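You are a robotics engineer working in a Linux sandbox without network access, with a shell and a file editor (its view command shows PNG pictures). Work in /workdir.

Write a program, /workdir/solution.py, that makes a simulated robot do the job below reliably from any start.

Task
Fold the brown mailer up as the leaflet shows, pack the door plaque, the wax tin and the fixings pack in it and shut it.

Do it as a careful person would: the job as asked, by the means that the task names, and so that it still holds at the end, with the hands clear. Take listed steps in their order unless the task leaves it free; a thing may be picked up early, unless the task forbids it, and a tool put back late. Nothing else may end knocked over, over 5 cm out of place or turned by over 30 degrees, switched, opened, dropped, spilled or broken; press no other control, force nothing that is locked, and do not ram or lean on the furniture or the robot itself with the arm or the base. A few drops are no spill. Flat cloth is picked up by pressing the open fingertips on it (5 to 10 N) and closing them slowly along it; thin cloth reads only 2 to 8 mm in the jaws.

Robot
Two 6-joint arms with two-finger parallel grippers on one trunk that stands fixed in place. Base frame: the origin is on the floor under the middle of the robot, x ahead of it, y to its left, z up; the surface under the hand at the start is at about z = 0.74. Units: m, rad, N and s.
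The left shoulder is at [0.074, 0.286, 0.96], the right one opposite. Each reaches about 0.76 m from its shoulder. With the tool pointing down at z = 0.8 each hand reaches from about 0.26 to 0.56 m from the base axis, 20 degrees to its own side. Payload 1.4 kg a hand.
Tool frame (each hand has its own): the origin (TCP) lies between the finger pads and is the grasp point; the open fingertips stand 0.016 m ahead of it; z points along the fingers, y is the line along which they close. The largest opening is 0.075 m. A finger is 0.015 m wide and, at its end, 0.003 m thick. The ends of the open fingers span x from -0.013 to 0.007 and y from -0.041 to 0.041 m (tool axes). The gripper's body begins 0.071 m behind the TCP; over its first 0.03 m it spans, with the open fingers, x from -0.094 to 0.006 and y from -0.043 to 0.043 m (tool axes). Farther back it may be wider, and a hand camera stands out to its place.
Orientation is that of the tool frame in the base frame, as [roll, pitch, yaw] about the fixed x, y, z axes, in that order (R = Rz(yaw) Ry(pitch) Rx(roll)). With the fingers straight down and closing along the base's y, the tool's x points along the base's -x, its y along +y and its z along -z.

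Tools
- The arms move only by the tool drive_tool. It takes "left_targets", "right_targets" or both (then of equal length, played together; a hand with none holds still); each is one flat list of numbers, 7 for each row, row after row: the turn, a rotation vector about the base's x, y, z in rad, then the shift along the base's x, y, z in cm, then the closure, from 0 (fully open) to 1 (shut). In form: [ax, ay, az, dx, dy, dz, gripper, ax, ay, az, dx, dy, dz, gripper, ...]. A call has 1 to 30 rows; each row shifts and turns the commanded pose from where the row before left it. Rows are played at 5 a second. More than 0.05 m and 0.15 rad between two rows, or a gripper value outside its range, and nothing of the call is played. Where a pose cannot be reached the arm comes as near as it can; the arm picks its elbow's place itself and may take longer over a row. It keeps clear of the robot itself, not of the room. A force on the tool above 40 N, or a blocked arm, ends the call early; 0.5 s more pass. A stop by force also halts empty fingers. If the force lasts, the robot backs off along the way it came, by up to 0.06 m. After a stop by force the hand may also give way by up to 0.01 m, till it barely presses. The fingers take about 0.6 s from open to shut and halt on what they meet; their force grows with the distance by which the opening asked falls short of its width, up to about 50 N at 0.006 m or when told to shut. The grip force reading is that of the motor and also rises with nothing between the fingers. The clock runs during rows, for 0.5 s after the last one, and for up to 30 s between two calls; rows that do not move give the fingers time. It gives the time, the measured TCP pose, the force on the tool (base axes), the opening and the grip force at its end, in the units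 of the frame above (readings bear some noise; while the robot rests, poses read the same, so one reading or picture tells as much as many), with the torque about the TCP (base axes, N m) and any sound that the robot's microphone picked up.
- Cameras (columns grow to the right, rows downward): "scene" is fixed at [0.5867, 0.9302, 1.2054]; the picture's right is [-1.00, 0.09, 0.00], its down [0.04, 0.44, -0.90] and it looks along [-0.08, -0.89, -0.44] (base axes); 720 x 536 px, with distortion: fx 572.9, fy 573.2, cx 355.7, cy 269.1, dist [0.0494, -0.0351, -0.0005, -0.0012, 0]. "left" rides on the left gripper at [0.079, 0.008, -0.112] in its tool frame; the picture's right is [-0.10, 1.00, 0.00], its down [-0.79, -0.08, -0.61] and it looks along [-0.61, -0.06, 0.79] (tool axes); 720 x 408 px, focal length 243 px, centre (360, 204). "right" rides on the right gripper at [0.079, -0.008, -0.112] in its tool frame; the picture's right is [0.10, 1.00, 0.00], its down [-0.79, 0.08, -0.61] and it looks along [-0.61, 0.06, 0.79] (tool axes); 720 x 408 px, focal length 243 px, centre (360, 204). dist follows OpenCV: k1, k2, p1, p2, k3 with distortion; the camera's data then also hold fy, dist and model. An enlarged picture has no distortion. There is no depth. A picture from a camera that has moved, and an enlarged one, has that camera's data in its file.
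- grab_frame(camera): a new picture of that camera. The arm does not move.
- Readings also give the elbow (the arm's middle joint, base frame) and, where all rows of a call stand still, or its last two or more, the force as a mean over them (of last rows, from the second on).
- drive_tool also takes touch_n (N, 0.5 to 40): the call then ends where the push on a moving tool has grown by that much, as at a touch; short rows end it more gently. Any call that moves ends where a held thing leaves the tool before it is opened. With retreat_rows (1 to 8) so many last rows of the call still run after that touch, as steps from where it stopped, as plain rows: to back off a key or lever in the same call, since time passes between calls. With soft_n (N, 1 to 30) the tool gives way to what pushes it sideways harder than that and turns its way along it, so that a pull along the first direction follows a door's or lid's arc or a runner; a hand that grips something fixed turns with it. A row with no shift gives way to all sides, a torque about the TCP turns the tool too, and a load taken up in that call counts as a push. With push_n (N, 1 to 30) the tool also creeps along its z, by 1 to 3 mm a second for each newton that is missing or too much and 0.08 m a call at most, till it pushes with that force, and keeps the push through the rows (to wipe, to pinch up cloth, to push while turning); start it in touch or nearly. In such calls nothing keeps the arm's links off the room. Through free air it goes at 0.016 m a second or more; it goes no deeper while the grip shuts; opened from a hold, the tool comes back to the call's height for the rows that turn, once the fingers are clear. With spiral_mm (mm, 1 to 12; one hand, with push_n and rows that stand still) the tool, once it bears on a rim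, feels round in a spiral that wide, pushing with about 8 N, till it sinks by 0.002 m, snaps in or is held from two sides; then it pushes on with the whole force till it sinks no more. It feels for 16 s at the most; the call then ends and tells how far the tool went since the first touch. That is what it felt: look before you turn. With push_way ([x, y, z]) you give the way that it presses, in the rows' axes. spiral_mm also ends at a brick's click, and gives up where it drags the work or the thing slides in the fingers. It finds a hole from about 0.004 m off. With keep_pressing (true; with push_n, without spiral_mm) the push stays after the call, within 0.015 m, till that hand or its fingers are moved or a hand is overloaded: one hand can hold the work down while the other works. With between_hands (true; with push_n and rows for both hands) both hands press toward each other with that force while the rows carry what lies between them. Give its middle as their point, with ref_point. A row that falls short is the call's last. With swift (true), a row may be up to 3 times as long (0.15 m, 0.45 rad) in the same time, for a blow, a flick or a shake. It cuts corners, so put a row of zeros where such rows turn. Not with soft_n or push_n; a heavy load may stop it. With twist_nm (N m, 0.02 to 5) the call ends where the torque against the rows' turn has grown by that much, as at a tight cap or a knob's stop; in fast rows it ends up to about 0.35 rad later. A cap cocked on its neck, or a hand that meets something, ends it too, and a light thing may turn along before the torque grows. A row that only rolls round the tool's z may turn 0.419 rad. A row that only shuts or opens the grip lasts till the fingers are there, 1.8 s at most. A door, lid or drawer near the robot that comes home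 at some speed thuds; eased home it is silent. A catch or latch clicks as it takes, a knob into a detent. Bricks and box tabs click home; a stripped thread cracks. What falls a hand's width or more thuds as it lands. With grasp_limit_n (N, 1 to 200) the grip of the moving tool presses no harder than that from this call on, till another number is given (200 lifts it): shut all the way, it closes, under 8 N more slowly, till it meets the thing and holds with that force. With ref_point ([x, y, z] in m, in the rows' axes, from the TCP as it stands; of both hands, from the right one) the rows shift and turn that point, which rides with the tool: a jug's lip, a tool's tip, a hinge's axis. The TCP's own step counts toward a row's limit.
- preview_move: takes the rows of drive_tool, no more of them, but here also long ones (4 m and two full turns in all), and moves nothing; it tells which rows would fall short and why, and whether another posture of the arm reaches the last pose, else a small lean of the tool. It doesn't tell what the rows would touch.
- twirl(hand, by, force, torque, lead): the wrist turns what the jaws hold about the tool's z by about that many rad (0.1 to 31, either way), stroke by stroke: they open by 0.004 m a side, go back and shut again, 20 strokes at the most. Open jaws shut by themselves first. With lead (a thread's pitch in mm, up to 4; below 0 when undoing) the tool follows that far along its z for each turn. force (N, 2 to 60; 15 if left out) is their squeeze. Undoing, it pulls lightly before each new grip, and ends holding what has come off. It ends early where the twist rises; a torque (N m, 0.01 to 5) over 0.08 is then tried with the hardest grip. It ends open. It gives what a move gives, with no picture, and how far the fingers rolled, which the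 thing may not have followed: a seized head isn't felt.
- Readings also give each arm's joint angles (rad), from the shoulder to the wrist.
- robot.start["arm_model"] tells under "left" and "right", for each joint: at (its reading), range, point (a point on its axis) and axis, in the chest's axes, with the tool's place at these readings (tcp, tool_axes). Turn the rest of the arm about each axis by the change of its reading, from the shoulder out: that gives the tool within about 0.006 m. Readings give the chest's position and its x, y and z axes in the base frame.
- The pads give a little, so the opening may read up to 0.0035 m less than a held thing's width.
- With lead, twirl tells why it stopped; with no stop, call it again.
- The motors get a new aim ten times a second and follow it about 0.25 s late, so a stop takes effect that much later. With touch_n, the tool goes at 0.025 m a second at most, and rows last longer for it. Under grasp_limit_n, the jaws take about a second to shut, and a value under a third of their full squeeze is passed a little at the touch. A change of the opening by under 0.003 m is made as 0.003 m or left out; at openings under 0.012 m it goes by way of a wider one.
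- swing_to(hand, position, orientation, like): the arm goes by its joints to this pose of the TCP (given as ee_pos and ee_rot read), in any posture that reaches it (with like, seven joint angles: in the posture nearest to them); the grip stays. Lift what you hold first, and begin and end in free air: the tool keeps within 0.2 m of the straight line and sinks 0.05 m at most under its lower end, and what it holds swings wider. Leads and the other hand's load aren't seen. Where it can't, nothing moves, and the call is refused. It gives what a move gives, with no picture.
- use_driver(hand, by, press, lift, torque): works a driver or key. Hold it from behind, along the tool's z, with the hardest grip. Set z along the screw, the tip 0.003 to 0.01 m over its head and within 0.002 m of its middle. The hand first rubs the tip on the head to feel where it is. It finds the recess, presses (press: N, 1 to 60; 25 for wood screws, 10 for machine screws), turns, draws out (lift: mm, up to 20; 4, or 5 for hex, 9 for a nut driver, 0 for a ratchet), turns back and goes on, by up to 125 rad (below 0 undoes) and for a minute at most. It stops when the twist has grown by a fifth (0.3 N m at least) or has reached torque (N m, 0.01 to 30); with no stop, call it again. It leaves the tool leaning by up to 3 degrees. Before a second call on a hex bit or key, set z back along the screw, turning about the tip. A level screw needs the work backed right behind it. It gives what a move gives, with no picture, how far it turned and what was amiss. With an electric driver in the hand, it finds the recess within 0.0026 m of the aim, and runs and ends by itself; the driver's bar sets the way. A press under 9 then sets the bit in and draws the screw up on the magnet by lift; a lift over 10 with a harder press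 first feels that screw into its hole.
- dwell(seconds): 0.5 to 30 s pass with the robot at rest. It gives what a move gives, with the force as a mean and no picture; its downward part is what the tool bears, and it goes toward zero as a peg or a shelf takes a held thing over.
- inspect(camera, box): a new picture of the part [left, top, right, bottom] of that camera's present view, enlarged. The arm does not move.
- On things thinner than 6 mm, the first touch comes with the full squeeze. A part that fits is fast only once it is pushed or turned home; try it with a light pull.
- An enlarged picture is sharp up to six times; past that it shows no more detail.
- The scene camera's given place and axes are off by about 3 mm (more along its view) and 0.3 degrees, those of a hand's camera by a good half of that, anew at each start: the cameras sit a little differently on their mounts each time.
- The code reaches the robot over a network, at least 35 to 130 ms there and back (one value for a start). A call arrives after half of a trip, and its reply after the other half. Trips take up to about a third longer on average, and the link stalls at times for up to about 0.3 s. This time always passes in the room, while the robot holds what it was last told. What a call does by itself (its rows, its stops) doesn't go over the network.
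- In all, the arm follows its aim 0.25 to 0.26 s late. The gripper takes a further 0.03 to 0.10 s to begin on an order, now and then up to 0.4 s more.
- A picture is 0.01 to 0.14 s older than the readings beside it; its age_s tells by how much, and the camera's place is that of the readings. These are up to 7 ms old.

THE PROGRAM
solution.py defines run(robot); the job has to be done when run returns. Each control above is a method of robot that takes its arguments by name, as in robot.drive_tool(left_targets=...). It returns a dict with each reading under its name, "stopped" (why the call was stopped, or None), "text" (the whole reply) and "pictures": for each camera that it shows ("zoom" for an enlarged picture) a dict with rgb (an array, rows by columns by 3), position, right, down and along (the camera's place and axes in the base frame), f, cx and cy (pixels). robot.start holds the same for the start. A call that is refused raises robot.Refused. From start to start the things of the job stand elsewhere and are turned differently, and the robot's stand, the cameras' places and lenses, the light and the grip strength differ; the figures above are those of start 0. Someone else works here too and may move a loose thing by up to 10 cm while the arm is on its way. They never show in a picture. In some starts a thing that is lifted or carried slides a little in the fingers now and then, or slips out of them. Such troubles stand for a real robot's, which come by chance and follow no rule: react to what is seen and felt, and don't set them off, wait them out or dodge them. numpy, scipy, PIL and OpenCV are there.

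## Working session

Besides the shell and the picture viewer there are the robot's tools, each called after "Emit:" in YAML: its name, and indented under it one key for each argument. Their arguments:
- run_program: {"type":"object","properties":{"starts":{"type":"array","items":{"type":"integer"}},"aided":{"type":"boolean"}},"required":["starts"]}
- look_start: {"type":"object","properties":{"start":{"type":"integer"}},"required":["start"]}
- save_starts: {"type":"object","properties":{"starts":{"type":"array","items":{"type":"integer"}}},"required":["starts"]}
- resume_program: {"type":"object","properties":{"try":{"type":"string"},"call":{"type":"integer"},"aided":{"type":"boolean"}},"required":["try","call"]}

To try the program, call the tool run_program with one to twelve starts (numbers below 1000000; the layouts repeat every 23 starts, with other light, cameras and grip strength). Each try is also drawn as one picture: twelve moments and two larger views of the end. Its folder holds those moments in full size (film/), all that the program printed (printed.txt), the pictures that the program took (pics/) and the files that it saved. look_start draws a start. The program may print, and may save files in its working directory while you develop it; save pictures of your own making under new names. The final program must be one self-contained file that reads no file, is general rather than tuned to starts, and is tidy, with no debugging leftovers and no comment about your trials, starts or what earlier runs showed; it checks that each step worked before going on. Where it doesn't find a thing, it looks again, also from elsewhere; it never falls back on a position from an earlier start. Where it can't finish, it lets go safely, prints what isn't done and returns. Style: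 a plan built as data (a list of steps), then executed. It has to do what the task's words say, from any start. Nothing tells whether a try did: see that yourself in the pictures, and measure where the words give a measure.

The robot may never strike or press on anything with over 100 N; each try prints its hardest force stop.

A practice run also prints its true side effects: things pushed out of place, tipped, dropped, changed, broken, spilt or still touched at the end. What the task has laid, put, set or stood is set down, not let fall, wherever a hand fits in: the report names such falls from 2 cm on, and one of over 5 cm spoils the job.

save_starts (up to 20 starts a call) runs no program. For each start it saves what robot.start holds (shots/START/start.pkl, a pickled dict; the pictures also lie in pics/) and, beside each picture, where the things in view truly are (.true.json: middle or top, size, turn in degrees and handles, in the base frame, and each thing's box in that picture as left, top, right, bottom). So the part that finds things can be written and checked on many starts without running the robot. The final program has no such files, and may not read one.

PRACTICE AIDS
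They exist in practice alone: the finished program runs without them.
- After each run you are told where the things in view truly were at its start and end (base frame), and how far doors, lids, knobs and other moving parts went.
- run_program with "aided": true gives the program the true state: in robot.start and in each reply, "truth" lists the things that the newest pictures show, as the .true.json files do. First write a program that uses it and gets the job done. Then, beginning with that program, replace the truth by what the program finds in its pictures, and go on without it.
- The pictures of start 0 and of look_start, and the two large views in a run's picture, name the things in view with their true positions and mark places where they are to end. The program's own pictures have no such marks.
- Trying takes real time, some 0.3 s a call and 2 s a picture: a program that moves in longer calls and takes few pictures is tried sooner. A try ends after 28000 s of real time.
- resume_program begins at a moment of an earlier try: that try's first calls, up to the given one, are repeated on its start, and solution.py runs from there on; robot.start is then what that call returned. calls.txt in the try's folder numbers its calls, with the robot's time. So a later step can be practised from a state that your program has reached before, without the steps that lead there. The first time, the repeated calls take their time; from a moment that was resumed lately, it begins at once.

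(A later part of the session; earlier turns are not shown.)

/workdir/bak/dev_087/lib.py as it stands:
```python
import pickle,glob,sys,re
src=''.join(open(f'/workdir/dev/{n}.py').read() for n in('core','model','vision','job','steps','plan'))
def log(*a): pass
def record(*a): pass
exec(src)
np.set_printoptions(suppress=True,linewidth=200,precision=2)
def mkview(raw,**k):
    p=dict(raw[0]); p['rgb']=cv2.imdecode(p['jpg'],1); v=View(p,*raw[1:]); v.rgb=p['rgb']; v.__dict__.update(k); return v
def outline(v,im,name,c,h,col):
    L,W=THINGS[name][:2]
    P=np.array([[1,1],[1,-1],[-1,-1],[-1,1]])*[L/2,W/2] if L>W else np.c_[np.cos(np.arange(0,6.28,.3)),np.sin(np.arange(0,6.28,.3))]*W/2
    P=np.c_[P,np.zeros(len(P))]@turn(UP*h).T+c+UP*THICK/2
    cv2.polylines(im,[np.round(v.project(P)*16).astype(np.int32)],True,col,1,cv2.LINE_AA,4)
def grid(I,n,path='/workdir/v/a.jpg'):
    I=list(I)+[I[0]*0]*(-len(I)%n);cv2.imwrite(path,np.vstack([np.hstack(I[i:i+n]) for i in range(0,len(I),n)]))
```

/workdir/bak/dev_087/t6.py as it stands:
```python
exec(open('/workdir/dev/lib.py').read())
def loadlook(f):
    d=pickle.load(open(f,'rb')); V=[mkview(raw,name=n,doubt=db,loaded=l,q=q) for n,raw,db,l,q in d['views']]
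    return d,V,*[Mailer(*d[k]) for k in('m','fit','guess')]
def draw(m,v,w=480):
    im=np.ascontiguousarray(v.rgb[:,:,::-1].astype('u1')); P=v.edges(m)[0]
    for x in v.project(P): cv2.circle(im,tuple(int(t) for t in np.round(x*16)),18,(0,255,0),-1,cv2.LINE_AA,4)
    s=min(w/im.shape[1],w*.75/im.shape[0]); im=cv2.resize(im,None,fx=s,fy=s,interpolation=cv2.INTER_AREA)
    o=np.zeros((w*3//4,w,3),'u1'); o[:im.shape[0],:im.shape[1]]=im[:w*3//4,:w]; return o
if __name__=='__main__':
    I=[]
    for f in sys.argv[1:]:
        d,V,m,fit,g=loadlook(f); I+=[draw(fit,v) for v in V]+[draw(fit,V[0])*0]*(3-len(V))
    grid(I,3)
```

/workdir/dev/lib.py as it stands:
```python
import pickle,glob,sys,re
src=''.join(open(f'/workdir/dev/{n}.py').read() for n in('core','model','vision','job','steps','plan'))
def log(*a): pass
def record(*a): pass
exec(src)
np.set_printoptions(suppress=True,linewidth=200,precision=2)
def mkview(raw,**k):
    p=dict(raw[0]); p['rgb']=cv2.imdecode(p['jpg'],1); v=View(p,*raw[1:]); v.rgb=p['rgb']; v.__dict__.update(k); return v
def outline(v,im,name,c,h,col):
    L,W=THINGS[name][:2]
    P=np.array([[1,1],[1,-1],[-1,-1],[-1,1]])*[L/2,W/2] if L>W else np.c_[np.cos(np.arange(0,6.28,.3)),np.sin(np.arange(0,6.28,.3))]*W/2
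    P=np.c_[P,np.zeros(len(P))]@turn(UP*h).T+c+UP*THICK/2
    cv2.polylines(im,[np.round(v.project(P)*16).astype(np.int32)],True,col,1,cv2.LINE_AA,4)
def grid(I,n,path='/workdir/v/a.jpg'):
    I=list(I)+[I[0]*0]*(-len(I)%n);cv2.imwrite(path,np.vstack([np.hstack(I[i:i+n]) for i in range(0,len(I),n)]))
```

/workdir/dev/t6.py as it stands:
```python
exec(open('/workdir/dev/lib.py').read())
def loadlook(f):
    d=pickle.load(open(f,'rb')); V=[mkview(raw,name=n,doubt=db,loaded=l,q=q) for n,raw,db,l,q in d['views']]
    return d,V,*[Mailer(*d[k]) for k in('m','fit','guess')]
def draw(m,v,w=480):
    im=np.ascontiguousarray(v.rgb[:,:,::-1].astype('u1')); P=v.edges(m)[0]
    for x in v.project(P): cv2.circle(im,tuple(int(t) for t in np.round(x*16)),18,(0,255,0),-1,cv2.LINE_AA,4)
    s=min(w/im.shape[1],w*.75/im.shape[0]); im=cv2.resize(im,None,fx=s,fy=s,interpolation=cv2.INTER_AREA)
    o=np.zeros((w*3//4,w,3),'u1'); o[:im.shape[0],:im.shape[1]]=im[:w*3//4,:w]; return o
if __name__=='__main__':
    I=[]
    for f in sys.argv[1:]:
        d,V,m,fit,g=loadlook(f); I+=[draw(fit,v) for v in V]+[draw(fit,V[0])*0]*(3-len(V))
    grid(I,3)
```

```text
truly, at the end (base frame, m): brown mailer middle [0.376, 0.138, 0.741], turned -96.0 degrees; order board middle [0.33, -0.123, 0.748], turned -23.0 degrees; brown mailer left wall top middle [0.387, 0.243, 0.815], turned to 80.8 degrees (shut 90.0, open 0.0); brown mailer left front ear middle [0.351, 0.247, 0.777], turned to 89.6 degrees (shut 90.0, open 0.0); brown mailer right wall top middle [0.364, 0.034, 0.815], turned to 82.7 degrees (shut 90.0, open 0.0); brown mailer left outer wall middle [0.388, 0.246, 0.778], turned to 89.7 degrees (shut 90.0, open 0.0); brown mailer left inner wall middle [0.387, 0.239, 0.78], turned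 to 98.6 degrees (shut 90.0, open 0.0); brown mailer left lid wing middle [0.387, 0.234, 0.785], turned to 90.9 degrees (shut 90.0, open 0.0); brown mailer right outer wall middle [0.364, 0.03, 0.778], turned to 89.7 degrees (shut 90.0, open 0.0); brown mailer right inner wall middle [0.365, 0.037, 0.779], turned to 96.7 degrees (shut 90.0, open 0.0); brown mailer lid middle [0.376, 0.138, 0.812], turned to 91.0 degrees (shut 90.0, open 0.0); brown mailer front wall middle [0.309, 0.146, 0.778], turned to 89.3 degrees (shut 90.0, open 0.0); brown mailer tuck flap middle [0.312, 0.145, 0.777], turned to 88.7 degrees (shut 90.0, open 0.0); blue t-shirt middle [0.61, -0.407, 0.751], its own corners (two of the hem, then the upper outer ends) [[0.565, -0.249, 0.749], [0.657, -0.249, 0.75], [0.71, -0.352, 0.75], [0.509, -0.352, 0.75]], the middle of its top edge [0.61, -0.224, 0.742], 29% lying open; brown mailer back wall middle [0.441, 0.131, 0.778], turned to 91.0 degrees (shut 90.0, open 0.0)
truly, parts that move: brown mailer front wall turns from 90 (shut) to 0 (open) degrees: 0 at the start, 0 to 134.1 on the way, 89.3 at the end; brown mailer left front ear turns from 90 (shut) to 0 (open) degrees: -0 at the start, -0.1 to 139.3 on the way, 89.6 at the end; brown mailer right front ear turns from 90 (shut) to 0 (open) degrees: -0 at the start, -0.1 to 147.4 on the way, 89.6 at the end; brown mailer left outer wall turns from 90 (shut) to 0 (open) degrees: 0 at the start, 0 to 90.3 on the way, 89.7 at the end; brown mailer right outer wall turns from 90 (shut) to 0 (open) degrees: 0 at the start, 0 to 90.2 on the way, 89.7 at the end; brown mailer left wall top turns from 90 (shut) to 0 (open) degrees: 0 at the start, 0 to 99.3 on the way, 80.8 at the end; brown mailer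 back wall turns from 90 (shut) to 0 (open) degrees: -0 at the start, -0 to 149.7 on the way, 91 at the end; brown mailer right wall top turns from 90 (shut) to 0 (open) degrees: 0 at the start, 0 to 96.7 on the way, 82.7 at the end
The mailer is folded, packed and shut.

start 110: the program ran to its end; ended at 1099 s after 610 calls; force stops 0; side effects: none; picture: runs/092_start110/film.png
truly, at the start (base frame, m): brown mailer middle [0.294, 0.231, 0.741], turned -95.0 degrees; door plaque middle [0.271, -0.122, 0.765], turned -98.0 degrees; brown mailer inside top [0.298, 0.231, 0.743], turned -95.0 degrees; wax tin middle [0.349, -0.138, 0.765], turned -101.0 degrees; fixings pack middle [0.428, -0.153, 0.765], turned -106.0 degrees; brown mailer back wall middle [0.397, 0.222, 0.741], turned to -0.0 degrees (shut 90.0, open 0.0); brown mailer right back ear middle [0.383, 0.087, 0.741], turned to 0.0 degrees (shut 90.0, open 0.0); brown mailer right outer wall middle [0.281, 0.087, 0.741], turned to 0.0 degrees (shut 90.0, open 0.0); brown mailer lid middle [0.498, 0.212, 0.741], turned to 0.0 degrees (shut 90.0, open 0.0); brown mailer right wall top middle [0.277, 0.047, 0.741], turned to 0.0 degrees (shut 90.0, open 0.0); brown mailer right lid wing middle [0.487, 0.088, 0.741], turned to 0.0 degrees (shut 90.0, open 0.0); brown mailer front wall middle [0.192, 0.241, 0.741], turned to 0.0 degrees (shut 90.0, open 0.0); brown mailer left back ear middle [0.408, 0.356, 0.741], turned to 0.0 degrees (shut 90.0, open 0.0); brown mailer right inner wall middle [0.274, 0.008, 0.741], turned to 0.0 degrees (shut 90.0, open 0.0); brown mailer left outer wall middle [0.308, 0.376, 0.741], turned to 0.0 degrees (shut 90.0, open 0.0); blue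 t-shirt middle [0.56, -0.457, 0.751], its own corners (two of the hem, then the upper outer ends) [[0.515, -0.3, 0.749], [0.607, -0.299, 0.75], [0.66, -0.402, 0.75], [0.459, -0.402, 0.75]], the middle of its top edge [0.56, -0.274, 0.742], 29% lying open
truly, at the end (base frame, m): brown mailer middle [0.376, 0.14, 0.741], turned -96.0 degrees; order board middle [0.349, -0.138, 0.748], turned -101.0 degrees; brown mailer left wall top middle [0.386, 0.245, 0.815], turned to 81.0 degrees (shut 90.0, open 0.0); brown mailer left front ear middle [0.349, 0.248, 0.777], turned to 89.6 degrees (shut 90.0, open 0.0); brown mailer right wall top middle [0.365, 0.035, 0.815], turned to 83.4 degrees (shut 90.0, open 0.0); brown mailer left outer wall middle [0.386, 0.248, 0.778], turned to 89.7 degrees (shut 90.0, open 0.0); brown mailer left inner wall middle [0.385, 0.241, 0.78], turned to 98.4 degrees (shut 90.0, open 0.0); brown mailer left lid wing middle [0.385, 0.236, 0.785], turned to 91.9 degrees (shut 90.0, open 0.0); brown mailer right outer wall middle [0.365, 0.032, 0.778], turned to 89.7 degrees (shut 90.0, open 0.0); brown mailer right inner wall middle [0.366, 0.039, 0.779], turned to 96.0 degrees (shut 90.0, open 0.0); brown mailer right lid wing middle [0.367, 0.043, 0.785], turned to 89.2 degrees (shut 90.0, open 0.0); blue t-shirt middle [0.56, -0.457, 0.751], its own corners (two of the hem, then the upper outer ends) [[0.515, -0.3, 0.749], [0.607, -0.299, 0.75], [0.66, -0.402, 0.75], [0.459, -0.402, 0.75]], the middle of its top edge [0.56, -0.274, 0.742], 29% lying open; brown mailer lid middle [0.376, 0.14, 0.812], turned to 91.0 degrees (shut 90.0, open 0.0); brown mailer front wall middle [0.309, 0.147, 0.778], turned to 89.3 degrees (shut 90.0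, open 0.0); brown mailer tuck flap middle [0.312, 0.146, 0.777], turned to 88.7 degrees (shut 90.0, open 0.0); brown mailer back wall middle [0.441, 0.134, 0.778], turned to 91.0 degrees (shut 90.0, open 0.0)
truly, parts that move: brown mailer back wall turns from 90 (shut) to 0 (open) degrees: -0 at the start, -0 to 148.5 on the way, 91 at the end; brown mailer right back ear turns from 90 (shut) to 0 (open) degrees: 0 at the start, -33.7 to 147.1 on the way, 89.6 at the end; brown mailer right outer wall turns from 90 (shut) to 0 (open) degrees: 0 at the start, 0 to 90.1 on the way, 89.7 at the end; brown mailer lid turns from 90 (shut) to 0 (open) degrees: 0 at the start, -18.8 to 91 on the way, 91 at the end; brown mailer right wall top turns from 90 (shut) to 0 (open) degrees: 0 at the start, 0 to 98.8 on the way, 83.4 at the end; brown mailer right lid wing turns from 90 (shut) to 0 (open) degrees: 0 at the start, 0 to 151.6 on the way, 89.2 at the end; brown mailer front wall turns from 90 (shut) to 0 (open) degrees: 0 at the start, 0 to 130.7 on the way, 89.3 at the end; brown mailer left back ear turns from 90 (shut) to 0 (open) degrees: 0 at the start, -33.7 to 140.2 on the way, 89.6 at the end
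The mailer is folded, packed and shut.

start 113: the program ran to its end; ended at 1099 s after 603 calls; force stops 0; side effects: none; picture: runs/092_start113/film.png
truly, at the start (base frame, m): brown mailer middle [0.457, 0.159, 0.742], turned -57.0 degrees; door plaque middle [0.418, -0.179, 0.765], turned -77.0 degrees; brown mailer inside top [0.461, 0.161, 0.743], turned -57.0 degrees; wax tin middle [0.497, -0.165, 0.765], turned -80.0 degrees; fixings pack middle [0.575, -0.151, 0.765], turned -85.0 degrees; order board middle [0.497, -0.165, 0.749], turned -80.0 degrees; brown mailer front wall middle [0.371, 0.103, 0.741], turned to 0.0 degrees (shut 90.0, open 0.0); brown mailer left front ear middle [0.298, 0.216, 0.741], turned to 0.0 degrees (shut 90.0, open 0.0); brown mailer right front ear middle [0.446, -0.01, 0.741], turned to -0.0 degrees (shut 90.0, open 0.0); brown mailer left outer wall middle [0.378, 0.28, 0.742], turned to -0.0 degrees (shut 90.0, open 0.0); brown mailer left wall top middle [0.356, 0.314, 0.742], turned to -0.0 degrees (shut 90.0, open 0.0); brown mailer left inner wall middle [0.335, 0.347, 0.742], turned to -0.0 degrees (shut 90.0, open 0.0); brown mailer right inner wall middle [0.58, -0.029, 0.742], turned to -0.0 degrees (shut 90.0, open 0.0); brown mailer right wall top middle [0.558, 0.004, 0.742], turned to -0.0 degrees (shut 90.0, open 0.0); brown mailer right outer wall middle [0.537, 0.037, 0.742], turned to 0.0 degrees (shut 90.0, open 0.0); brown mailer back wall middle [0.544, 0.215, 0.742], turned to -0.0 degrees (shut 90.0, open 0.0)
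truly, at the end (base frame, m): brown mailer middle [0.37, 0.147, 0.741], turned -96.0 degrees; order board middle [0.496, -0.163, 0.748], turned -79.0 degrees; brown mailer left wall top middle [0.381, 0.252, 0.815], turned to 82.4 degrees (shut 90.0, open 0.0); brown mailer left front ear middle [0.345, 0.256, 0.777], turned to 89.6 degrees (shut 90.0, open 0.0); brown mailer right wall top middle [0.358, 0.043, 0.815], turned to 82.2 degrees (shut 90.0, open 0.0); brown mailer left outer wall middle [0.382, 0.255, 0.778], turned to 89.7 degrees (shut 90.0, open 0.0); brown mailer left inner wall middle [0.381, 0.248, 0.779], turned to 97.0 degrees (shut 90.0, open 0.0); brown mailer left lid wing middle [0.381, 0.243, 0.785], turned to 91.5 degrees (shut 90.0, open 0.0); brown mailer right outer wall middle [0.358, 0.04, 0.778], turned to 89.7 degrees (shut 90.0, open 0.0); brown mailer right front ear middle [0.322, 0.047, 0.777], turned to 89.6 degrees (shut 90.0, open 0.0); brown mailer right inner wall middle [0.359, 0.047, 0.779], turned to 97.2 degrees (shut 90.0, open 0.0); brown mailer lid middle [0.37, 0.147, 0.812], turned to 91.0 degrees (shut 90.0, open 0.0); brown mailer front wall middle [0.303, 0.155, 0.778], turned to 89.3 degrees (shut 90.0, open 0.0); brown mailer tuck flap middle [0.306, 0.154, 0.777], turned to 88.7 degrees (shut 90.0, open 0.0); brown mailer back wall middle [0.435, 0.14, 0.778], turned to 91.0 degrees (shut 90.0, open 0.0)
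truly, parts that move: brown mailer front wall turns from 90 (shut) to 0 (open) degrees: 0 at the start, 0 to 134.1 on the way, 89.3 at the end; brown mailer left front ear turns from 90 (shut) to 0 (open) degrees: 0 at the start, -0.1 to 139.6 on the way, 89.6 at the end; brown mailer right front ear turns from 90 (shut) to 0 (open) degrees: -0 at the start, -0.1 to 147 on the way, 89.6 at the end; brown mailer left outer wall turns from 90 (shut) to 0 (open) degrees: -0 at the start, -0.3 to 90.3 on the way, 89.7 at the end; brown mailer left wall top turns from 90 (shut) to 0 (open) degrees: -0 at the start, -0 to 95.3 on the way, 82.4 at the end; brown mailer left inner wall turns from 90 (shut) to 0 (open) degrees: -0 at the start, -0 to 109.7 on the way, 97 at the end; brown mailer right inner wall turns from 90 (shut) to 0 (open) degrees: -0 at the start, -0 to 111.2 on the way, 97.2 at the end; brown mailer right wall top turns from 90 (shut) to 0 (open) degrees: -0 at the start, -0 to 98.4 on the way, 82.2 at the end
The mailer is folded, packed and shut.

start 114: the program ran to its end; ended at 1002 s after 564 calls; force stops 0; side effects: none; picture: runs/092_start114/film.png
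truly, at the start (base frame, m): brown mailer middle [0.361, 0.311, 0.741], turned -63.0 degrees; door plaque middle [0.384, -0.22, 0.765], turned 19.0 degrees; brown mailer inside top [0.365, 0.313, 0.743], turned -63.0 degrees; wax tin middle [0.362, -0.144, 0.765], turned 16.0 degrees; fixings pack middle [0.339, -0.067, 0.765], turned 11.0 degrees; order board middle [0.362, -0.144, 0.748], turned 16.0 degrees; brown mailer right front ear middle [0.331, 0.145, 0.741], turned to -0.0 degrees (shut 90.0, open 0.0); brown mailer front wall middle [0.269, 0.265, 0.741], turned to 0.0 degrees (shut 90.0, open 0.0); brown mailer right outer wall middle [0.426, 0.181, 0.741], turned to 0.0 degrees (shut 90.0, open 0.0); brown mailer right wall top middle [0.444, 0.146, 0.741], turned to 0.0 degrees (shut 90.0, open 0.0); brown mailer right inner wall middle [0.462, 0.111, 0.741], turned to 0.0 degrees (shut 90.0, open 0.0); brown mailer left front ear middle [0.21, 0.386, 0.741], turned to -0.0 degrees (shut 90.0, open 0.0); brown mailer right back ear middle [0.513, 0.236, 0.741], turned to 0.0 degrees (shut 90.0, open 0.0); brown mailer back wall middle [0.454, 0.357, 0.741], turned to -0.0 degrees (shut 90.0, open 0.0); brown mailer left outer wall middle [0.296, 0.441, 0.741], turned to 0.0 degrees (shut 90.0, open 0.0); brown mailer left wall top middle [0.278, 0.476, 0.741], turned to 0.0 degrees (shut 90.0, open 0.0)
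truly, at the end (base frame, m): brown mailer middle [0.371, 0.141, 0.741], turned -96.0 degrees; order board middle [0.362, -0.144, 0.748], turned 16.0 degrees; brown mailer left wall top middle [0.382, 0.245, 0.815], turned to 80.5 degrees (shut 90.0, open 0.0); brown mailer left front ear middle [0.345, 0.249, 0.777], turned to 89.6 degrees (shut 90.0, open 0.0); brown mailer right wall top middle [0.36, 0.036, 0.815], turned to 82.0 degrees (shut 90.0, open 0.0); brown mailer left outer wall middle [0.382, 0.249, 0.778], turned to 89.7 degrees (shut 90.0, open 0.0); brown mailer left inner wall middle [0.381, 0.242, 0.78], turned to 98.8 degrees (shut 90.0, open 0.0); brown mailer left lid wing middle [0.381, 0.236, 0.785], turned to 92.7 degrees (shut 90.0, open 0.0); brown mailer right outer wall middle [0.359, 0.033, 0.778], turned to 89.7 degrees (shut 90.0, open 0.0); brown mailer right front ear middle [0.323, 0.04, 0.777], turned to 89.6 degrees (shut 90.0, open 0.0); brown mailer right inner wall middle [0.36, 0.04, 0.779], turned to 97.4 degrees (shut 90.0, open 0.0); brown mailer lid middle [0.371, 0.141, 0.812], turned to 91.0 degrees (shut 90.0, open 0.0); brown mailer front wall middle [0.304, 0.148, 0.778], turned to 89.3 degrees (shut 90.0, open 0.0); brown mailer tuck flap middle [0.307, 0.147, 0.777], turned to 88.7 degrees (shut 90.0, open 0.0); blue t-shirt middle [0.61, -0.407, 0.751], its own corners (two of the hem, then the upper outer ends) [[0.565, -0.249, 0.749], [0.657, -0.249, 0.75], [0.71, -0.352, 0.75], [0.509, -0.352, 0.75]], the middle of its top edge [0.61, -0.224, 0.742], 29% lying open; brown mailer back wall middle [0.436, 0.134, 0.778], turned to 91.0 degrees (shut 90.0, open 0.0)
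truly, parts that move: brown mailer right front ear turns from 90 (shut) to 0 (open) degrees: -0 at the start, -0 to 146.5 on the way, 89.6 at the end; brown mailer front wall turns from 90 (shut) to 0 (open) degrees: 0 at the start, 0 to 131.9 on the way, 89.3 at the end; brown mailer right outer wall turns from 90 (shut) to 0 (open) degrees: 0 at the start, 0 to 90 on the way, 89.7 at the end; brown mailer right wall top turns from 90 (shut) to 0 (open) degrees: 0 at the start, 0 to 98.2 on the way, 82 at the end; brown mailer right inner wall turns from 90 (shut) to 0 (open) degrees: 0 at the start, 0 to 110.3 on the way, 97.4 at the end; brown mailer left front ear turns from 90 (shut) to 0 (open) degrees: -0 at the start, -0 to 140.1 on the way, 89.6 at the end; brown mailer right back ear turns from 90 (shut) to 0 (open) degrees: 0 at the start, -40.1 to 148.3 on the way, 89.6 at the end; brown mailer back wall turns from 90 (shut) to 0 (open) degrees: -0 at the start, -0 to 150.1 on the way, 91 at the end
The mailer is folded, packed and shut.

start 116: the program ran to its end; ended at 181 s after 121 calls; force stops 0; side effects: none; picture: runs/092_start116/film.png
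truly, at the start (base frame, m): brown mailer middle [0.398, 0.271, 0.741], turned -88.0 degrees; door plaque middle [0.287, -0.136, 0.765], turned -76.0 degrees; brown mailer inside top [0.402, 0.272, 0.743], turned -88.0 degrees; wax tin middle [0.366, -0.12, 0.765], turned -79.0 degrees; fixings pack middle [0.444, -0.105, 0.765], turned -84.0 degrees; brown mailer right front ear middle [0.301, 0.132, 0.741], turned to -0.0 degrees (shut 90.0, open 0.0); brown mailer front wall middle [0.295, 0.267, 0.741], turned to 0.0 degrees (shut 90.0, open 0.0); brown mailer right outer wall middle [0.403, 0.126, 0.741], turned to 0.0 degrees (shut 90.0, open 0.0); brown mailer right wall top middle [0.405, 0.087, 0.741], turned to 0.0 degrees (shut 90.0, open 0.0); brown mailer right inner wall middle [0.407, 0.047, 0.741], turned to 0.0 degrees (shut 90.0, open 0.0); brown mailer right back ear middle [0.505, 0.14, 0.741], turned to 0.0 degrees (shut 90.0, open 0.0); brown mailer left front ear middle [0.291, 0.402, 0.741], turned to -0.0 degrees (shut 90.0, open 0.0); brown mailer back wall middle [0.501, 0.275, 0.741], turned to -0.0 degrees (shut 90.0, open 0.0); brown mailer left outer wall middle [0.392, 0.416, 0.741], turned to 0.0 degrees (shut 90.0, open 0.0); order board middle [0.366, -0.12, 0.748], turned -79.0 degrees; blue t-shirt middle [0.61, -0.407, 0.751], its own corners (two of the hem, then the upper outer ends) [[0.564, -0.25, 0.749], [0.656, -0.25, 0.75], [0.71, -0.352, 0.75], [0.509, -0.352, 0.75]], the middle of its top edge [0.61, -0.224, 0.742], 29% lying open
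truly, at the end (base frame, m): brown mailer middle [0.398, 0.271, 0.741], turned -88.0 degrees; door plaque middle [0.287, -0.136, 0.765], turned -76.0 degrees; brown mailer inside top [0.402, 0.272, 0.743], turned -88.0 degrees; wax tin middle [0.366, -0.12, 0.765], turned -79.0 degrees; fixings pack middle [0.444, -0.105, 0.765], turned -84.0 degrees; brown mailer left inner wall middle [0.389, 0.495, 0.741], turned to 0.0 degrees (shut 90.0, open 0.0); brown mailer left front ear middle [0.291, 0.402, 0.741], turned to -0.0 degrees (shut 90.0, open 0.0); brown mailer left wall top middle [0.39, 0.456, 0.741], turned to 0.0 degrees (shut 90.0, open 0.0); order board middle [0.366, -0.12, 0.748], turned -79.0 degrees; brown mailer left outer wall middle [0.392, 0.416, 0.741], turned to 0.0 degrees (shut 90.0, open 0.0); brown mailer left back ear middle [0.494, 0.41, 0.741], turned to 0.0 degrees (shut 90.0, open 0.0); brown mailer front wall middle [0.295, 0.267, 0.741], turned to 0.0 degrees (shut 90.0, open 0.0); brown mailer right inner wall middle [0.407, 0.047, 0.741], turned to 0.0 degrees (shut 90.0, open 0.0); brown mailer back wall middle [0.501, 0.275, 0.741], turned to -0.0 degrees (shut 90.0, open 0.0); brown mailer left lid wing middle [0.598, 0.404, 0.741], turned to 0.0 degrees (shut 90.0, open 0.0); blue t-shirt middle [0.61, -0.407, 0.751], its own corners (two of the hem, then the upper outer ends) [[0.564, -0.25, 0.749], [0.656, -0.25, 0.75], [0.71, -0.352, 0.75], [0.509, -0.352, 0.75]], the middle of its top edge [0.61, -0.224, 0.742], 29% lying open
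truly, parts that move: brown mailer right front ear turns from 90 (shut) to 0 (open) degrees: -0 at the start, -0 to -0 on the way, -0 at the end; brown mailer front wall turns from 90 (shut) to 0 (open) degrees: 0 at the start, 0 to 0 on the way, 0 at the end; brown mailer right outer wall turns from 90 (shut) to 0 (open) degrees: 0 at the start, 0 to 0 on the way, 0 at the end; brown mailer right wall top turns from 90 (shut) to 0 (open) degrees: 0 at the start, 0 to 0 on the way, 0 at the end; brown mailer right inner wall turns from 90 (shut) to 0 (open) degrees: 0 at the start, 0 to 0 on the way, 0 at the end; brown mailer right back ear turns from 90 (shut) to 0 (open) degrees: 0 at the start, 0 to 0 on the way, 0 at the end; brown mailer left front ear turns from 90 (shut) to 0 (open) degrees: -0 at the start, -0 to -0 on the way, -0 at the end; brown mailer back wall turns from 90 (shut) to 0 (open) degrees: -0 at the start, -0 to -0 on the way, -0 at the end
Trouble while trying to measure the left arm: the left camera does not see the blank well
Trouble while trying to measure the left arm: the left camera does not see the blank well
Trouble while trying to measure the left arm: the left camera does not see the blank well
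Not done: measure the left arm; lay the blank out; measure the right arm; bend the lid off the table; raise the back wall; fold the back wall up; crease the front wall; fold the front wall up; turn the mailer; fold the left back ear in; fold the left front ear in; fold the right back ear in; fold the right front ear in; make room on the right; raise the right side wall; bring the mailer to the middle; raise the left side wall; draw the back wall upright; roll the left inner wall down; roll the right inner wall down; pack the door plaque; pack the wax tin; pack the fixings pack; set the box straight; fold the left wing; fold the right wing; fold the tuck; turn the box; shut the lid; take the hands clear

start 121: the program ran to its end; ended at 1076 s after 598 calls; force stops 0; side effects: none; picture: runs/092_start121/film.png
truly, at the start (base frame, m): brown mailer middle [0.349, 0.086, 0.741], turned -67.0 degrees; door plaque middle [0.39, -0.305, 0.765], turned 88.0 degrees; brown mailer inside top [0.352, 0.087, 0.743], turned -67.0 degrees; wax tin middle [0.31, -0.299, 0.765], turned 85.0 degrees; fixings pack middle [0.23, -0.292, 0.765], turned 80.0 degrees; brown mailer front wall middle [0.254, 0.045, 0.741], turned to 0.0 degrees (shut 90.0, open 0.0); order board middle [0.31, -0.299, 0.748], turned 85.0 degrees; brown mailer left front ear middle [0.202, 0.17, 0.741], turned to -0.0 degrees (shut 90.0, open 0.0); brown mailer right front ear middle [0.308, -0.078, 0.741], turned to -0.0 degrees (shut 90.0, open 0.0); brown mailer left outer wall middle [0.292, 0.219, 0.741], turned to 0.0 degrees (shut 90.0, open 0.0); brown mailer right outer wall middle [0.406, -0.048, 0.741], turned to 0.0 degrees (shut 90.0, open 0.0); brown mailer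 back wall middle [0.444, 0.126, 0.741], turned to -0.0 degrees (shut 90.0, open 0.0); brown mailer left wall top middle [0.276, 0.256, 0.741], turned to 0.0 degrees (shut 90.0, open 0.0); brown mailer right wall top middle [0.421, -0.084, 0.741], turned to 0.0 degrees (shut 90.0, open 0.0); brown mailer left back ear middle [0.389, 0.25, 0.741], turned to 0.0 degrees (shut 90.0, open 0.0); brown mailer right back ear middle [0.495, 0.001, 0.741], turned to 0.0 degrees (shut 90.0, open 0.0)
truly, at the end (base frame, m): brown mailer middle [0.382, 0.136, 0.741], turned -97.0 degrees; order board middle [0.31, -0.299, 0.748], turned 85.0 degrees; brown mailer left wall top middle [0.396, 0.24, 0.815], turned to 81.1 degrees (shut 90.0, open 0.0); brown mailer right wall top middle [0.368, 0.031, 0.815], turned to 82.9 degrees (shut 90.0, open 0.0); brown mailer left front ear middle [0.359, 0.245, 0.777], turned to 89.6 degrees (shut 90.0, open 0.0); brown mailer left outer wall middle [0.396, 0.243, 0.778], turned to 89.7 degrees (shut 90.0, open 0.0); brown mailer left inner wall middle [0.395, 0.236, 0.78], turned to 98.2 degrees (shut 90.0, open 0.0); brown mailer left lid wing middle [0.395, 0.231, 0.785], turned to 92.2 degrees (shut 90.0, open 0.0); brown mailer right outer wall middle [0.368, 0.028, 0.778], turned to 89.7 degrees (shut 90.0, open 0.0); brown mailer right inner wall middle [0.369, 0.035, 0.779], turned to 96.5 degrees (shut 90.0, open 0.0); brown mailer right lid wing middle [0.37, 0.04, 0.785], turned to 90.2 degrees (shut 90.0, open 0.0); brown mailer lid middle [0.382, 0.136, 0.812], turned to 91.0 degrees (shut 90.0, open 0.0); brown mailer front wall middle [0.316, 0.144, 0.778], turned to 89.3 degrees (shut 90.0, open 0.0); brown mailer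 tuck flap middle [0.318, 0.144, 0.777], turned to 88.7 degrees (shut 90.0, open 0.0); brown mailer back wall middle [0.447, 0.127, 0.778], turned to 91.0 degrees (shut 90.0, open 0.0)
truly, parts that move: brown mailer front wall turns from 90 (shut) to 0 (open) degrees: 0 at the start, 0 to 134.1 on the way, 89.3 at the end; brown mailer left front ear turns from 90 (shut) to 0 (open) degrees: -0 at the start, -0.1 to 139.3 on the way, 89.6 at the end; brown mailer right front ear turns from 90 (shut) to 0 (open) degrees: -0 at the start, -0.1 to 147.5 on the way, 89.6 at the end; brown mailer left outer wall turns from 90 (shut) to 0 (open) degrees: 0 at the start, 0 to 90.3 on the way, 89.7 at the end; brown mailer right outer wall turns from 90 (shut) to 0 (open) degrees: 0 at the start, 0 to 90 on the way, 89.7 at the end; brown mailer back wall turns from 90 (shut) to 0 (open) degrees: -0 at the start, -0 to 147.4 on the way, 91 at the end; brown mailer left wall top turns from 90 (shut) to 0 (open) degrees: 0 at the start, 0 to 98.7 on the way, 81.1 at the end; brown mailer right wall top turns from 90 (shut) to 0 (open) degrees: 0 at the start, 0 to 98.2 on the way, 82.9 at the end
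The mailer is folded, packed and shut.

start 122: the program ran to its end; ended at 1094 s after 627 calls; force stops 0; side effects: none; picture: runs/092_start122/film.png
truly, at the start (base frame, m): brown mailer middle [0.293, 0.131, 0.741], turned -103.0 degrees; door plaque middle [0.227, -0.204, 0.765], turned -93.0 degrees; brown mailer inside top [0.297, 0.131, 0.743], turned -103.0 degrees; wax tin middle [0.306, -0.212, 0.765], turned -96.0 degrees; fixings pack middle [0.386, -0.22, 0.765], turned -101.0 degrees; order board middle [0.306, -0.212, 0.748], turned -96.0 degrees; brown mailer right inner wall middle [0.242, -0.087, 0.741], turned to 0.0 degrees (shut 90.0, open 0.0); brown mailer back wall middle [0.394, 0.108, 0.741], turned to -0.0 degrees (shut 90.0, open 0.0); brown mailer front wall middle [0.193, 0.155, 0.741], turned to 0.0 degrees (shut 90.0, open 0.0); brown mailer right wall top middle [0.251, -0.049, 0.741], turned to 0.0 degrees (shut 90.0, open 0.0); brown mailer right outer wall middle [0.26, -0.01, 0.741], turned to 0.0 degrees (shut 90.0, open 0.0); brown mailer right back ear middle [0.362, -0.023, 0.741], turned to 0.0 degrees (shut 90.0, open 0.0); brown mailer left outer wall middle [0.326, 0.273, 0.741], turned to 0.0 degrees (shut 90.0, open 0.0); brown mailer left back ear middle [0.423, 0.24, 0.741], turned to 0.0 degrees (shut 90.0, open 0.0); brown mailer right front ear middle [0.163, 0.023, 0.741], turned to -0.0 degrees (shut 90.0, open 0.0); brown mailer lid middle [0.492, 0.085, 0.741], turned to 0.0 degrees (shut 90.0, open 0.0)
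truly, at the end (base frame, m): brown mailer middle [0.377, 0.15, 0.741], turned -95.0 degrees; order board middle [0.306, -0.212, 0.748], turned -96.0 degrees; brown mailer left wall top middle [0.385, 0.255, 0.815], turned to 81.1 degrees (shut 90.0, open 0.0); brown mailer left outer wall middle [0.386, 0.258, 0.778], turned to 89.7 degrees (shut 90.0, open 0.0); brown mailer right wall top middle [0.368, 0.045, 0.815], turned to 83.3 degrees (shut 90.0, open 0.0); brown mailer left inner wall middle [0.385, 0.251, 0.78], turned to 98.3 degrees (shut 90.0, open 0.0); brown mailer left lid wing middle [0.385, 0.246, 0.785], turned to 90.6 degrees (shut 90.0, open 0.0); brown mailer right outer wall middle [0.367, 0.042, 0.778], turned to 89.7 degrees (shut 90.0, open 0.0); brown mailer right front ear middle [0.331, 0.048, 0.777], turned to 89.6 degrees (shut 90.0, open 0.0); brown mailer right inner wall middle [0.368, 0.049, 0.779], turned to 96.1 degrees (shut 90.0, open 0.0); brown mailer lid middle [0.377, 0.15, 0.812], turned to 91.0 degrees (shut 90.0, open 0.0); brown mailer front wall middle [0.31, 0.155, 0.778], turned to 89.3 degrees (shut 90.0, open 0.0); brown mailer tuck flap middle [0.313, 0.155, 0.777], turned to 88.7 degrees (shut 90.0, open 0.0); brown mailer back wall middle [0.442, 0.144, 0.778], turned to 91.0 degrees (shut 90.0, open 0.0)
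truly, parts that move: brown mailer right inner wall turns from 90 (shut) to 0 (open) degrees: 0 at the start, 0 to 109 on the way, 96.1 at the end; brown mailer back wall turns from 90 (shut) to 0 (open) degrees: -0 at the start, -0 to 147.2 on the way, 91 at the end; brown mailer front wall turns from 90 (shut) to 0 (open) degrees: 0 at the start, 0 to 134 on the way, 89.3 at the end; brown mailer right wall top turns from 90 (shut) to 0 (open) degrees: 0 at the start, 0 to 99.3 on the way, 83.3 at the end; brown mailer right outer wall turns from 90 (shut) to 0 (open) degrees: 0 at the start, 0 to 90.3 on the way, 89.7 at the end; brown mailer right back ear turns from 90 (shut) to 0 (open) degrees: 0 at the start, -27.9 to 144.1 on the way, 89.6 at the end; brown mailer left outer wall turns from 90 (shut) to 0 (open) degrees: 0 at the start, 0 to 90.3 on the way, 89.7 at the end; brown mailer left back ear turns from 90 (shut) to 0 (open) degrees: 0 at the start, -27.9 to 139.5 on the way, 89.6 at the end
Trouble while trying to measure the left arm: the left camera does not see the blank well
The mailer is folded, packed and shut.
```

```bash
cd /workdir && sed -i "s/and 'stopped in row' not in l:/and 'stopped in row' not in l and not l.split(' ',4)[4].startswith('stops so far'):/" sum.py && python3 sum.py 092 8; for d in runs/092_*; do echo -n "${d#runs/092_} "; grep -v "stops so far" $d/log.txt | tail -n 5 | grep -o "lid=[0-9]* tuck=[0-9]*" | tail -1; done | tr '\n' ';'
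```

```text
100 (L8) t1063 low0.67 The mailer is folded, packed and shut.
  raise the left side wall (from 334): TROUBLE stopped in row 5 (right hand): the force on the tool passed its limit at 40 N (the readings are from after the stop); the 
  retry 1 raise the left side wall (from 334)
101 (L9) t1059 low0.55 The mailer is folded, packed and shut.
102 (L10) t1096 low0.62 The mailer is folded, packed and shut.
  retry 1 bend the lid off the table (from 133)
103 (L11) t1029 low0.66 The mailer is folded, packed and shut.
104 (L12) t1095 low0.61 The mailer is folded, packed and shut.
  retry 1 bend the lid off the table (from 154)
  pack the wax tin: see#488 0.65 s163/229 l22/30 r56/102  err [1,-6] -0.2 tuck-8
  pack the fixings pack: see#515 0.66 s163/220 l22/30 r54/102  err [1,-6] -0.2 tuck-10
  set the box straight: see#538 0.71 s145/206 l23/31 r128/172  err [2,-6] -0.4 tuck-10
108 (L16) t1023 low0.6 The mailer is folded, packed and shut.
110 (L18) t1090 low0.59 The mailer is folded, packed and shut.
113 (L21) t1089 low0.63 The mailer is folded, packed and shut.
  retry 1 bend the lid off the table (from 113)
114 (L22) t993 low0.65 The mailer is folded, packed and shut.
116 (L1) t178 low0.61 Not done: measure the left arm; lay the blank out; measure the right a
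  measure the left arm (from 6): TROUBLE the left camera does not see the blank well
  retry 1 measure the left arm (from 6)
  measure the left arm (from 6): TROUBLE the left camera does not see the blank well
  retry 2 measure the left arm (from 6)
  measure the left arm (from 6): TROUBLE the left camera does not see the blank well
  measure the left arm (from 6): GAVE UP measure the left arm
121 (L6) t1067 low0.61 The mailer is folded, packed and shut.
122 (L7) t1085 low0.61 The mailer is folded, packed and shut.
  measure the left arm (from 6): TROUBLE the left camera does not see the blank well
  retry 1 measure the left arm (from 6)
start100 lid=91 tuck=89;start101 lid=91 tuck=89;start102 lid=91 tuck=89;start103 lid=91 tuck=89;start104 lid=91 tuck=89;start108 lid=91 tuck=89;start110 lid=91 tuck=89;start113 lid=91 tuck=89;start114 lid=91 tuck=89;start116 start121 lid=91 tuck=89;start122 lid=91 tuck=89;
```

```bash
cd /workdir && head -24 runs/092_start116/log.txt | cut -c1-140; grep -v "stops so far" runs/092_start100/log.txt | awk '/== raise the left side/{p=1} /== draw the back/{p=0} p' | cut -c1-170; sed -n 335,344p runs/092_start100/calls.txt; python3 dev/t6.py $(ls runs/092_start116/look00*.pkl | sed -n '3p;4p;5p')
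```

```text
== find the blank 
   see#6 0.80 s226/273  err [-2,-1] -0.0 
SAVED 6
== measure the left arm 
   see#10 0.62 s227/275 l9/95  err [-2,-1] -0.0 
   see#14 0.66 s204/249 l7/62  err [-2,-1] -0.0 
   see#18 0.61 s227/275 l12/107  err [-1,-1] -0.4 
   see#23 0.65 s194/234 l7/65  err [-1,0] -0.4 
   see#27 0.65 s227/275 l8/74  err [-1,-1] -0.4 
   see#31 0.66 s226/275 l8/68  err [-1,-1] -0.4 
   see#35 0.68 s228/275 l6/61  err [-2,0] -0.4 
   see#39 0.64 s227/275 l9/80  err [-1,-1] -0.4 
#41 t63 free L[-233,-91,227] e[-1,-1,-1] F[0,-1,0] |  | 398,271,-88.0  
TROUBLE the left camera does not see the blank well
== measure the left arm 1
   see#44 0.80 s228/275  err [-2,-1] 0.0 
   see#48 0.64 s227/275 l8/86  err [-2,-1] 0.0 
   see#52 0.67 s214/261 l7/59  err [-2,-1] 0.0 
   see#56 0.62 s227/275 l11/101  err [-1,-1] -0.4 
   see#61 0.65 s212/255 l7/71  err [-1,-1] -0.4 
   see#65 0.65 s226/275 l8/72  err [-1,-1] -0.4 
   see#69 0.67 s226/275 l7/65  err [-1,-1] -0.4 
   see#73 0.68 s227/275 l6/60  err [-1,-1] -0.4 
   see#77 0.64 s226/275 l9/81  err [-1,-1] -0.4 
== raise the left side wall 
   see#339 0.71 s232/301 l46/62 r91/147  err [-1,-4] 0.3 
#345 t621 grasp R[51,-71,58] e[-2,5,3] F[2,-1,0] gap2.7/36N | front=83 back=73 lid=-2 RFE=86 RBE=86 RO=44 LFE=82 LBE=82 | 401,183,-91.0 tilt2 
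#349 t628 under L[-237,-41,7] e[0,-4,-2] F[-2,1,0] R[49,-65,100] e[2,0,-5] F[0,0,-2] gap2.7/35N | front=68 back=73 RFE=86 RBE=86 RO=44 LFE=82 | 399,178,-90.0 tilt20 
TROUBLE stopped in row 5 (right hand): the force on the tool passed its limit at 40 N (the readings are from after the stop); the commanded pose is now the measured one
== raise the left side wall 1
   see#363 0.71 s234/303 l42/57 r92/150  err [-1,-5] 0.1 
   see#366 0.71 s233/303 l43/57 r92/149  err [-1,-5] 0.1 
#372 t657 grasp R[50,-72,56] e[-2,6,2] F[3,-2,0] gap2.7/39N | front=83 back=74 lid=-2 RFE=86 RBE=86 RO=43 LFE=82 LBE=82 | 405,178,-91.0 tilt1 
#376 t664 under L[-238,-43,6] e[-1,-5,-3] F[-2,2,-1] R[49,-66,99] e[2,1,-5] F[-1,0,-2] gap2.7/39N | front=69 back=74 RFE=86 RBE=86 RO=43 LFE=82 | 403,173,-91.1 tilt18 
#379 t676 up L[-107,-38,129] e[4,-1,0] F[-1,1,0] R[49,-72,52] e[1,1,-2] F[2,0,10] gap2.7/39N | front=87 RFE=86 RBE=86 RO=43 LFE=89 LBE=88 LO=84 LT=6 LI=6 | 401,173,-92.1 
   see#383 0.69 s79/120 l131/188 r100/134 LO=46~0.65 err [-1,-4] 0.5 
#383 t679 free L[-245,-41,83] e[0,0,-1] F[2,1,0] | front=87 back=74 RFE=86 RBE=86 RO=43 LFE=84 LO=45 | 401,173,-92.1  
SAVED 383
335 609.6 s drive_tool
336 610.3 s swing_to
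337 610.3 s inspect
338 610.4 s grab_frame
339 610.5 s grab_frame
340 614.7 s drive_tool
341 615.4 s swing_to
342 616.8 s drive_tool
343 617.8 s dwell
344 620.1 s drive_tool
```

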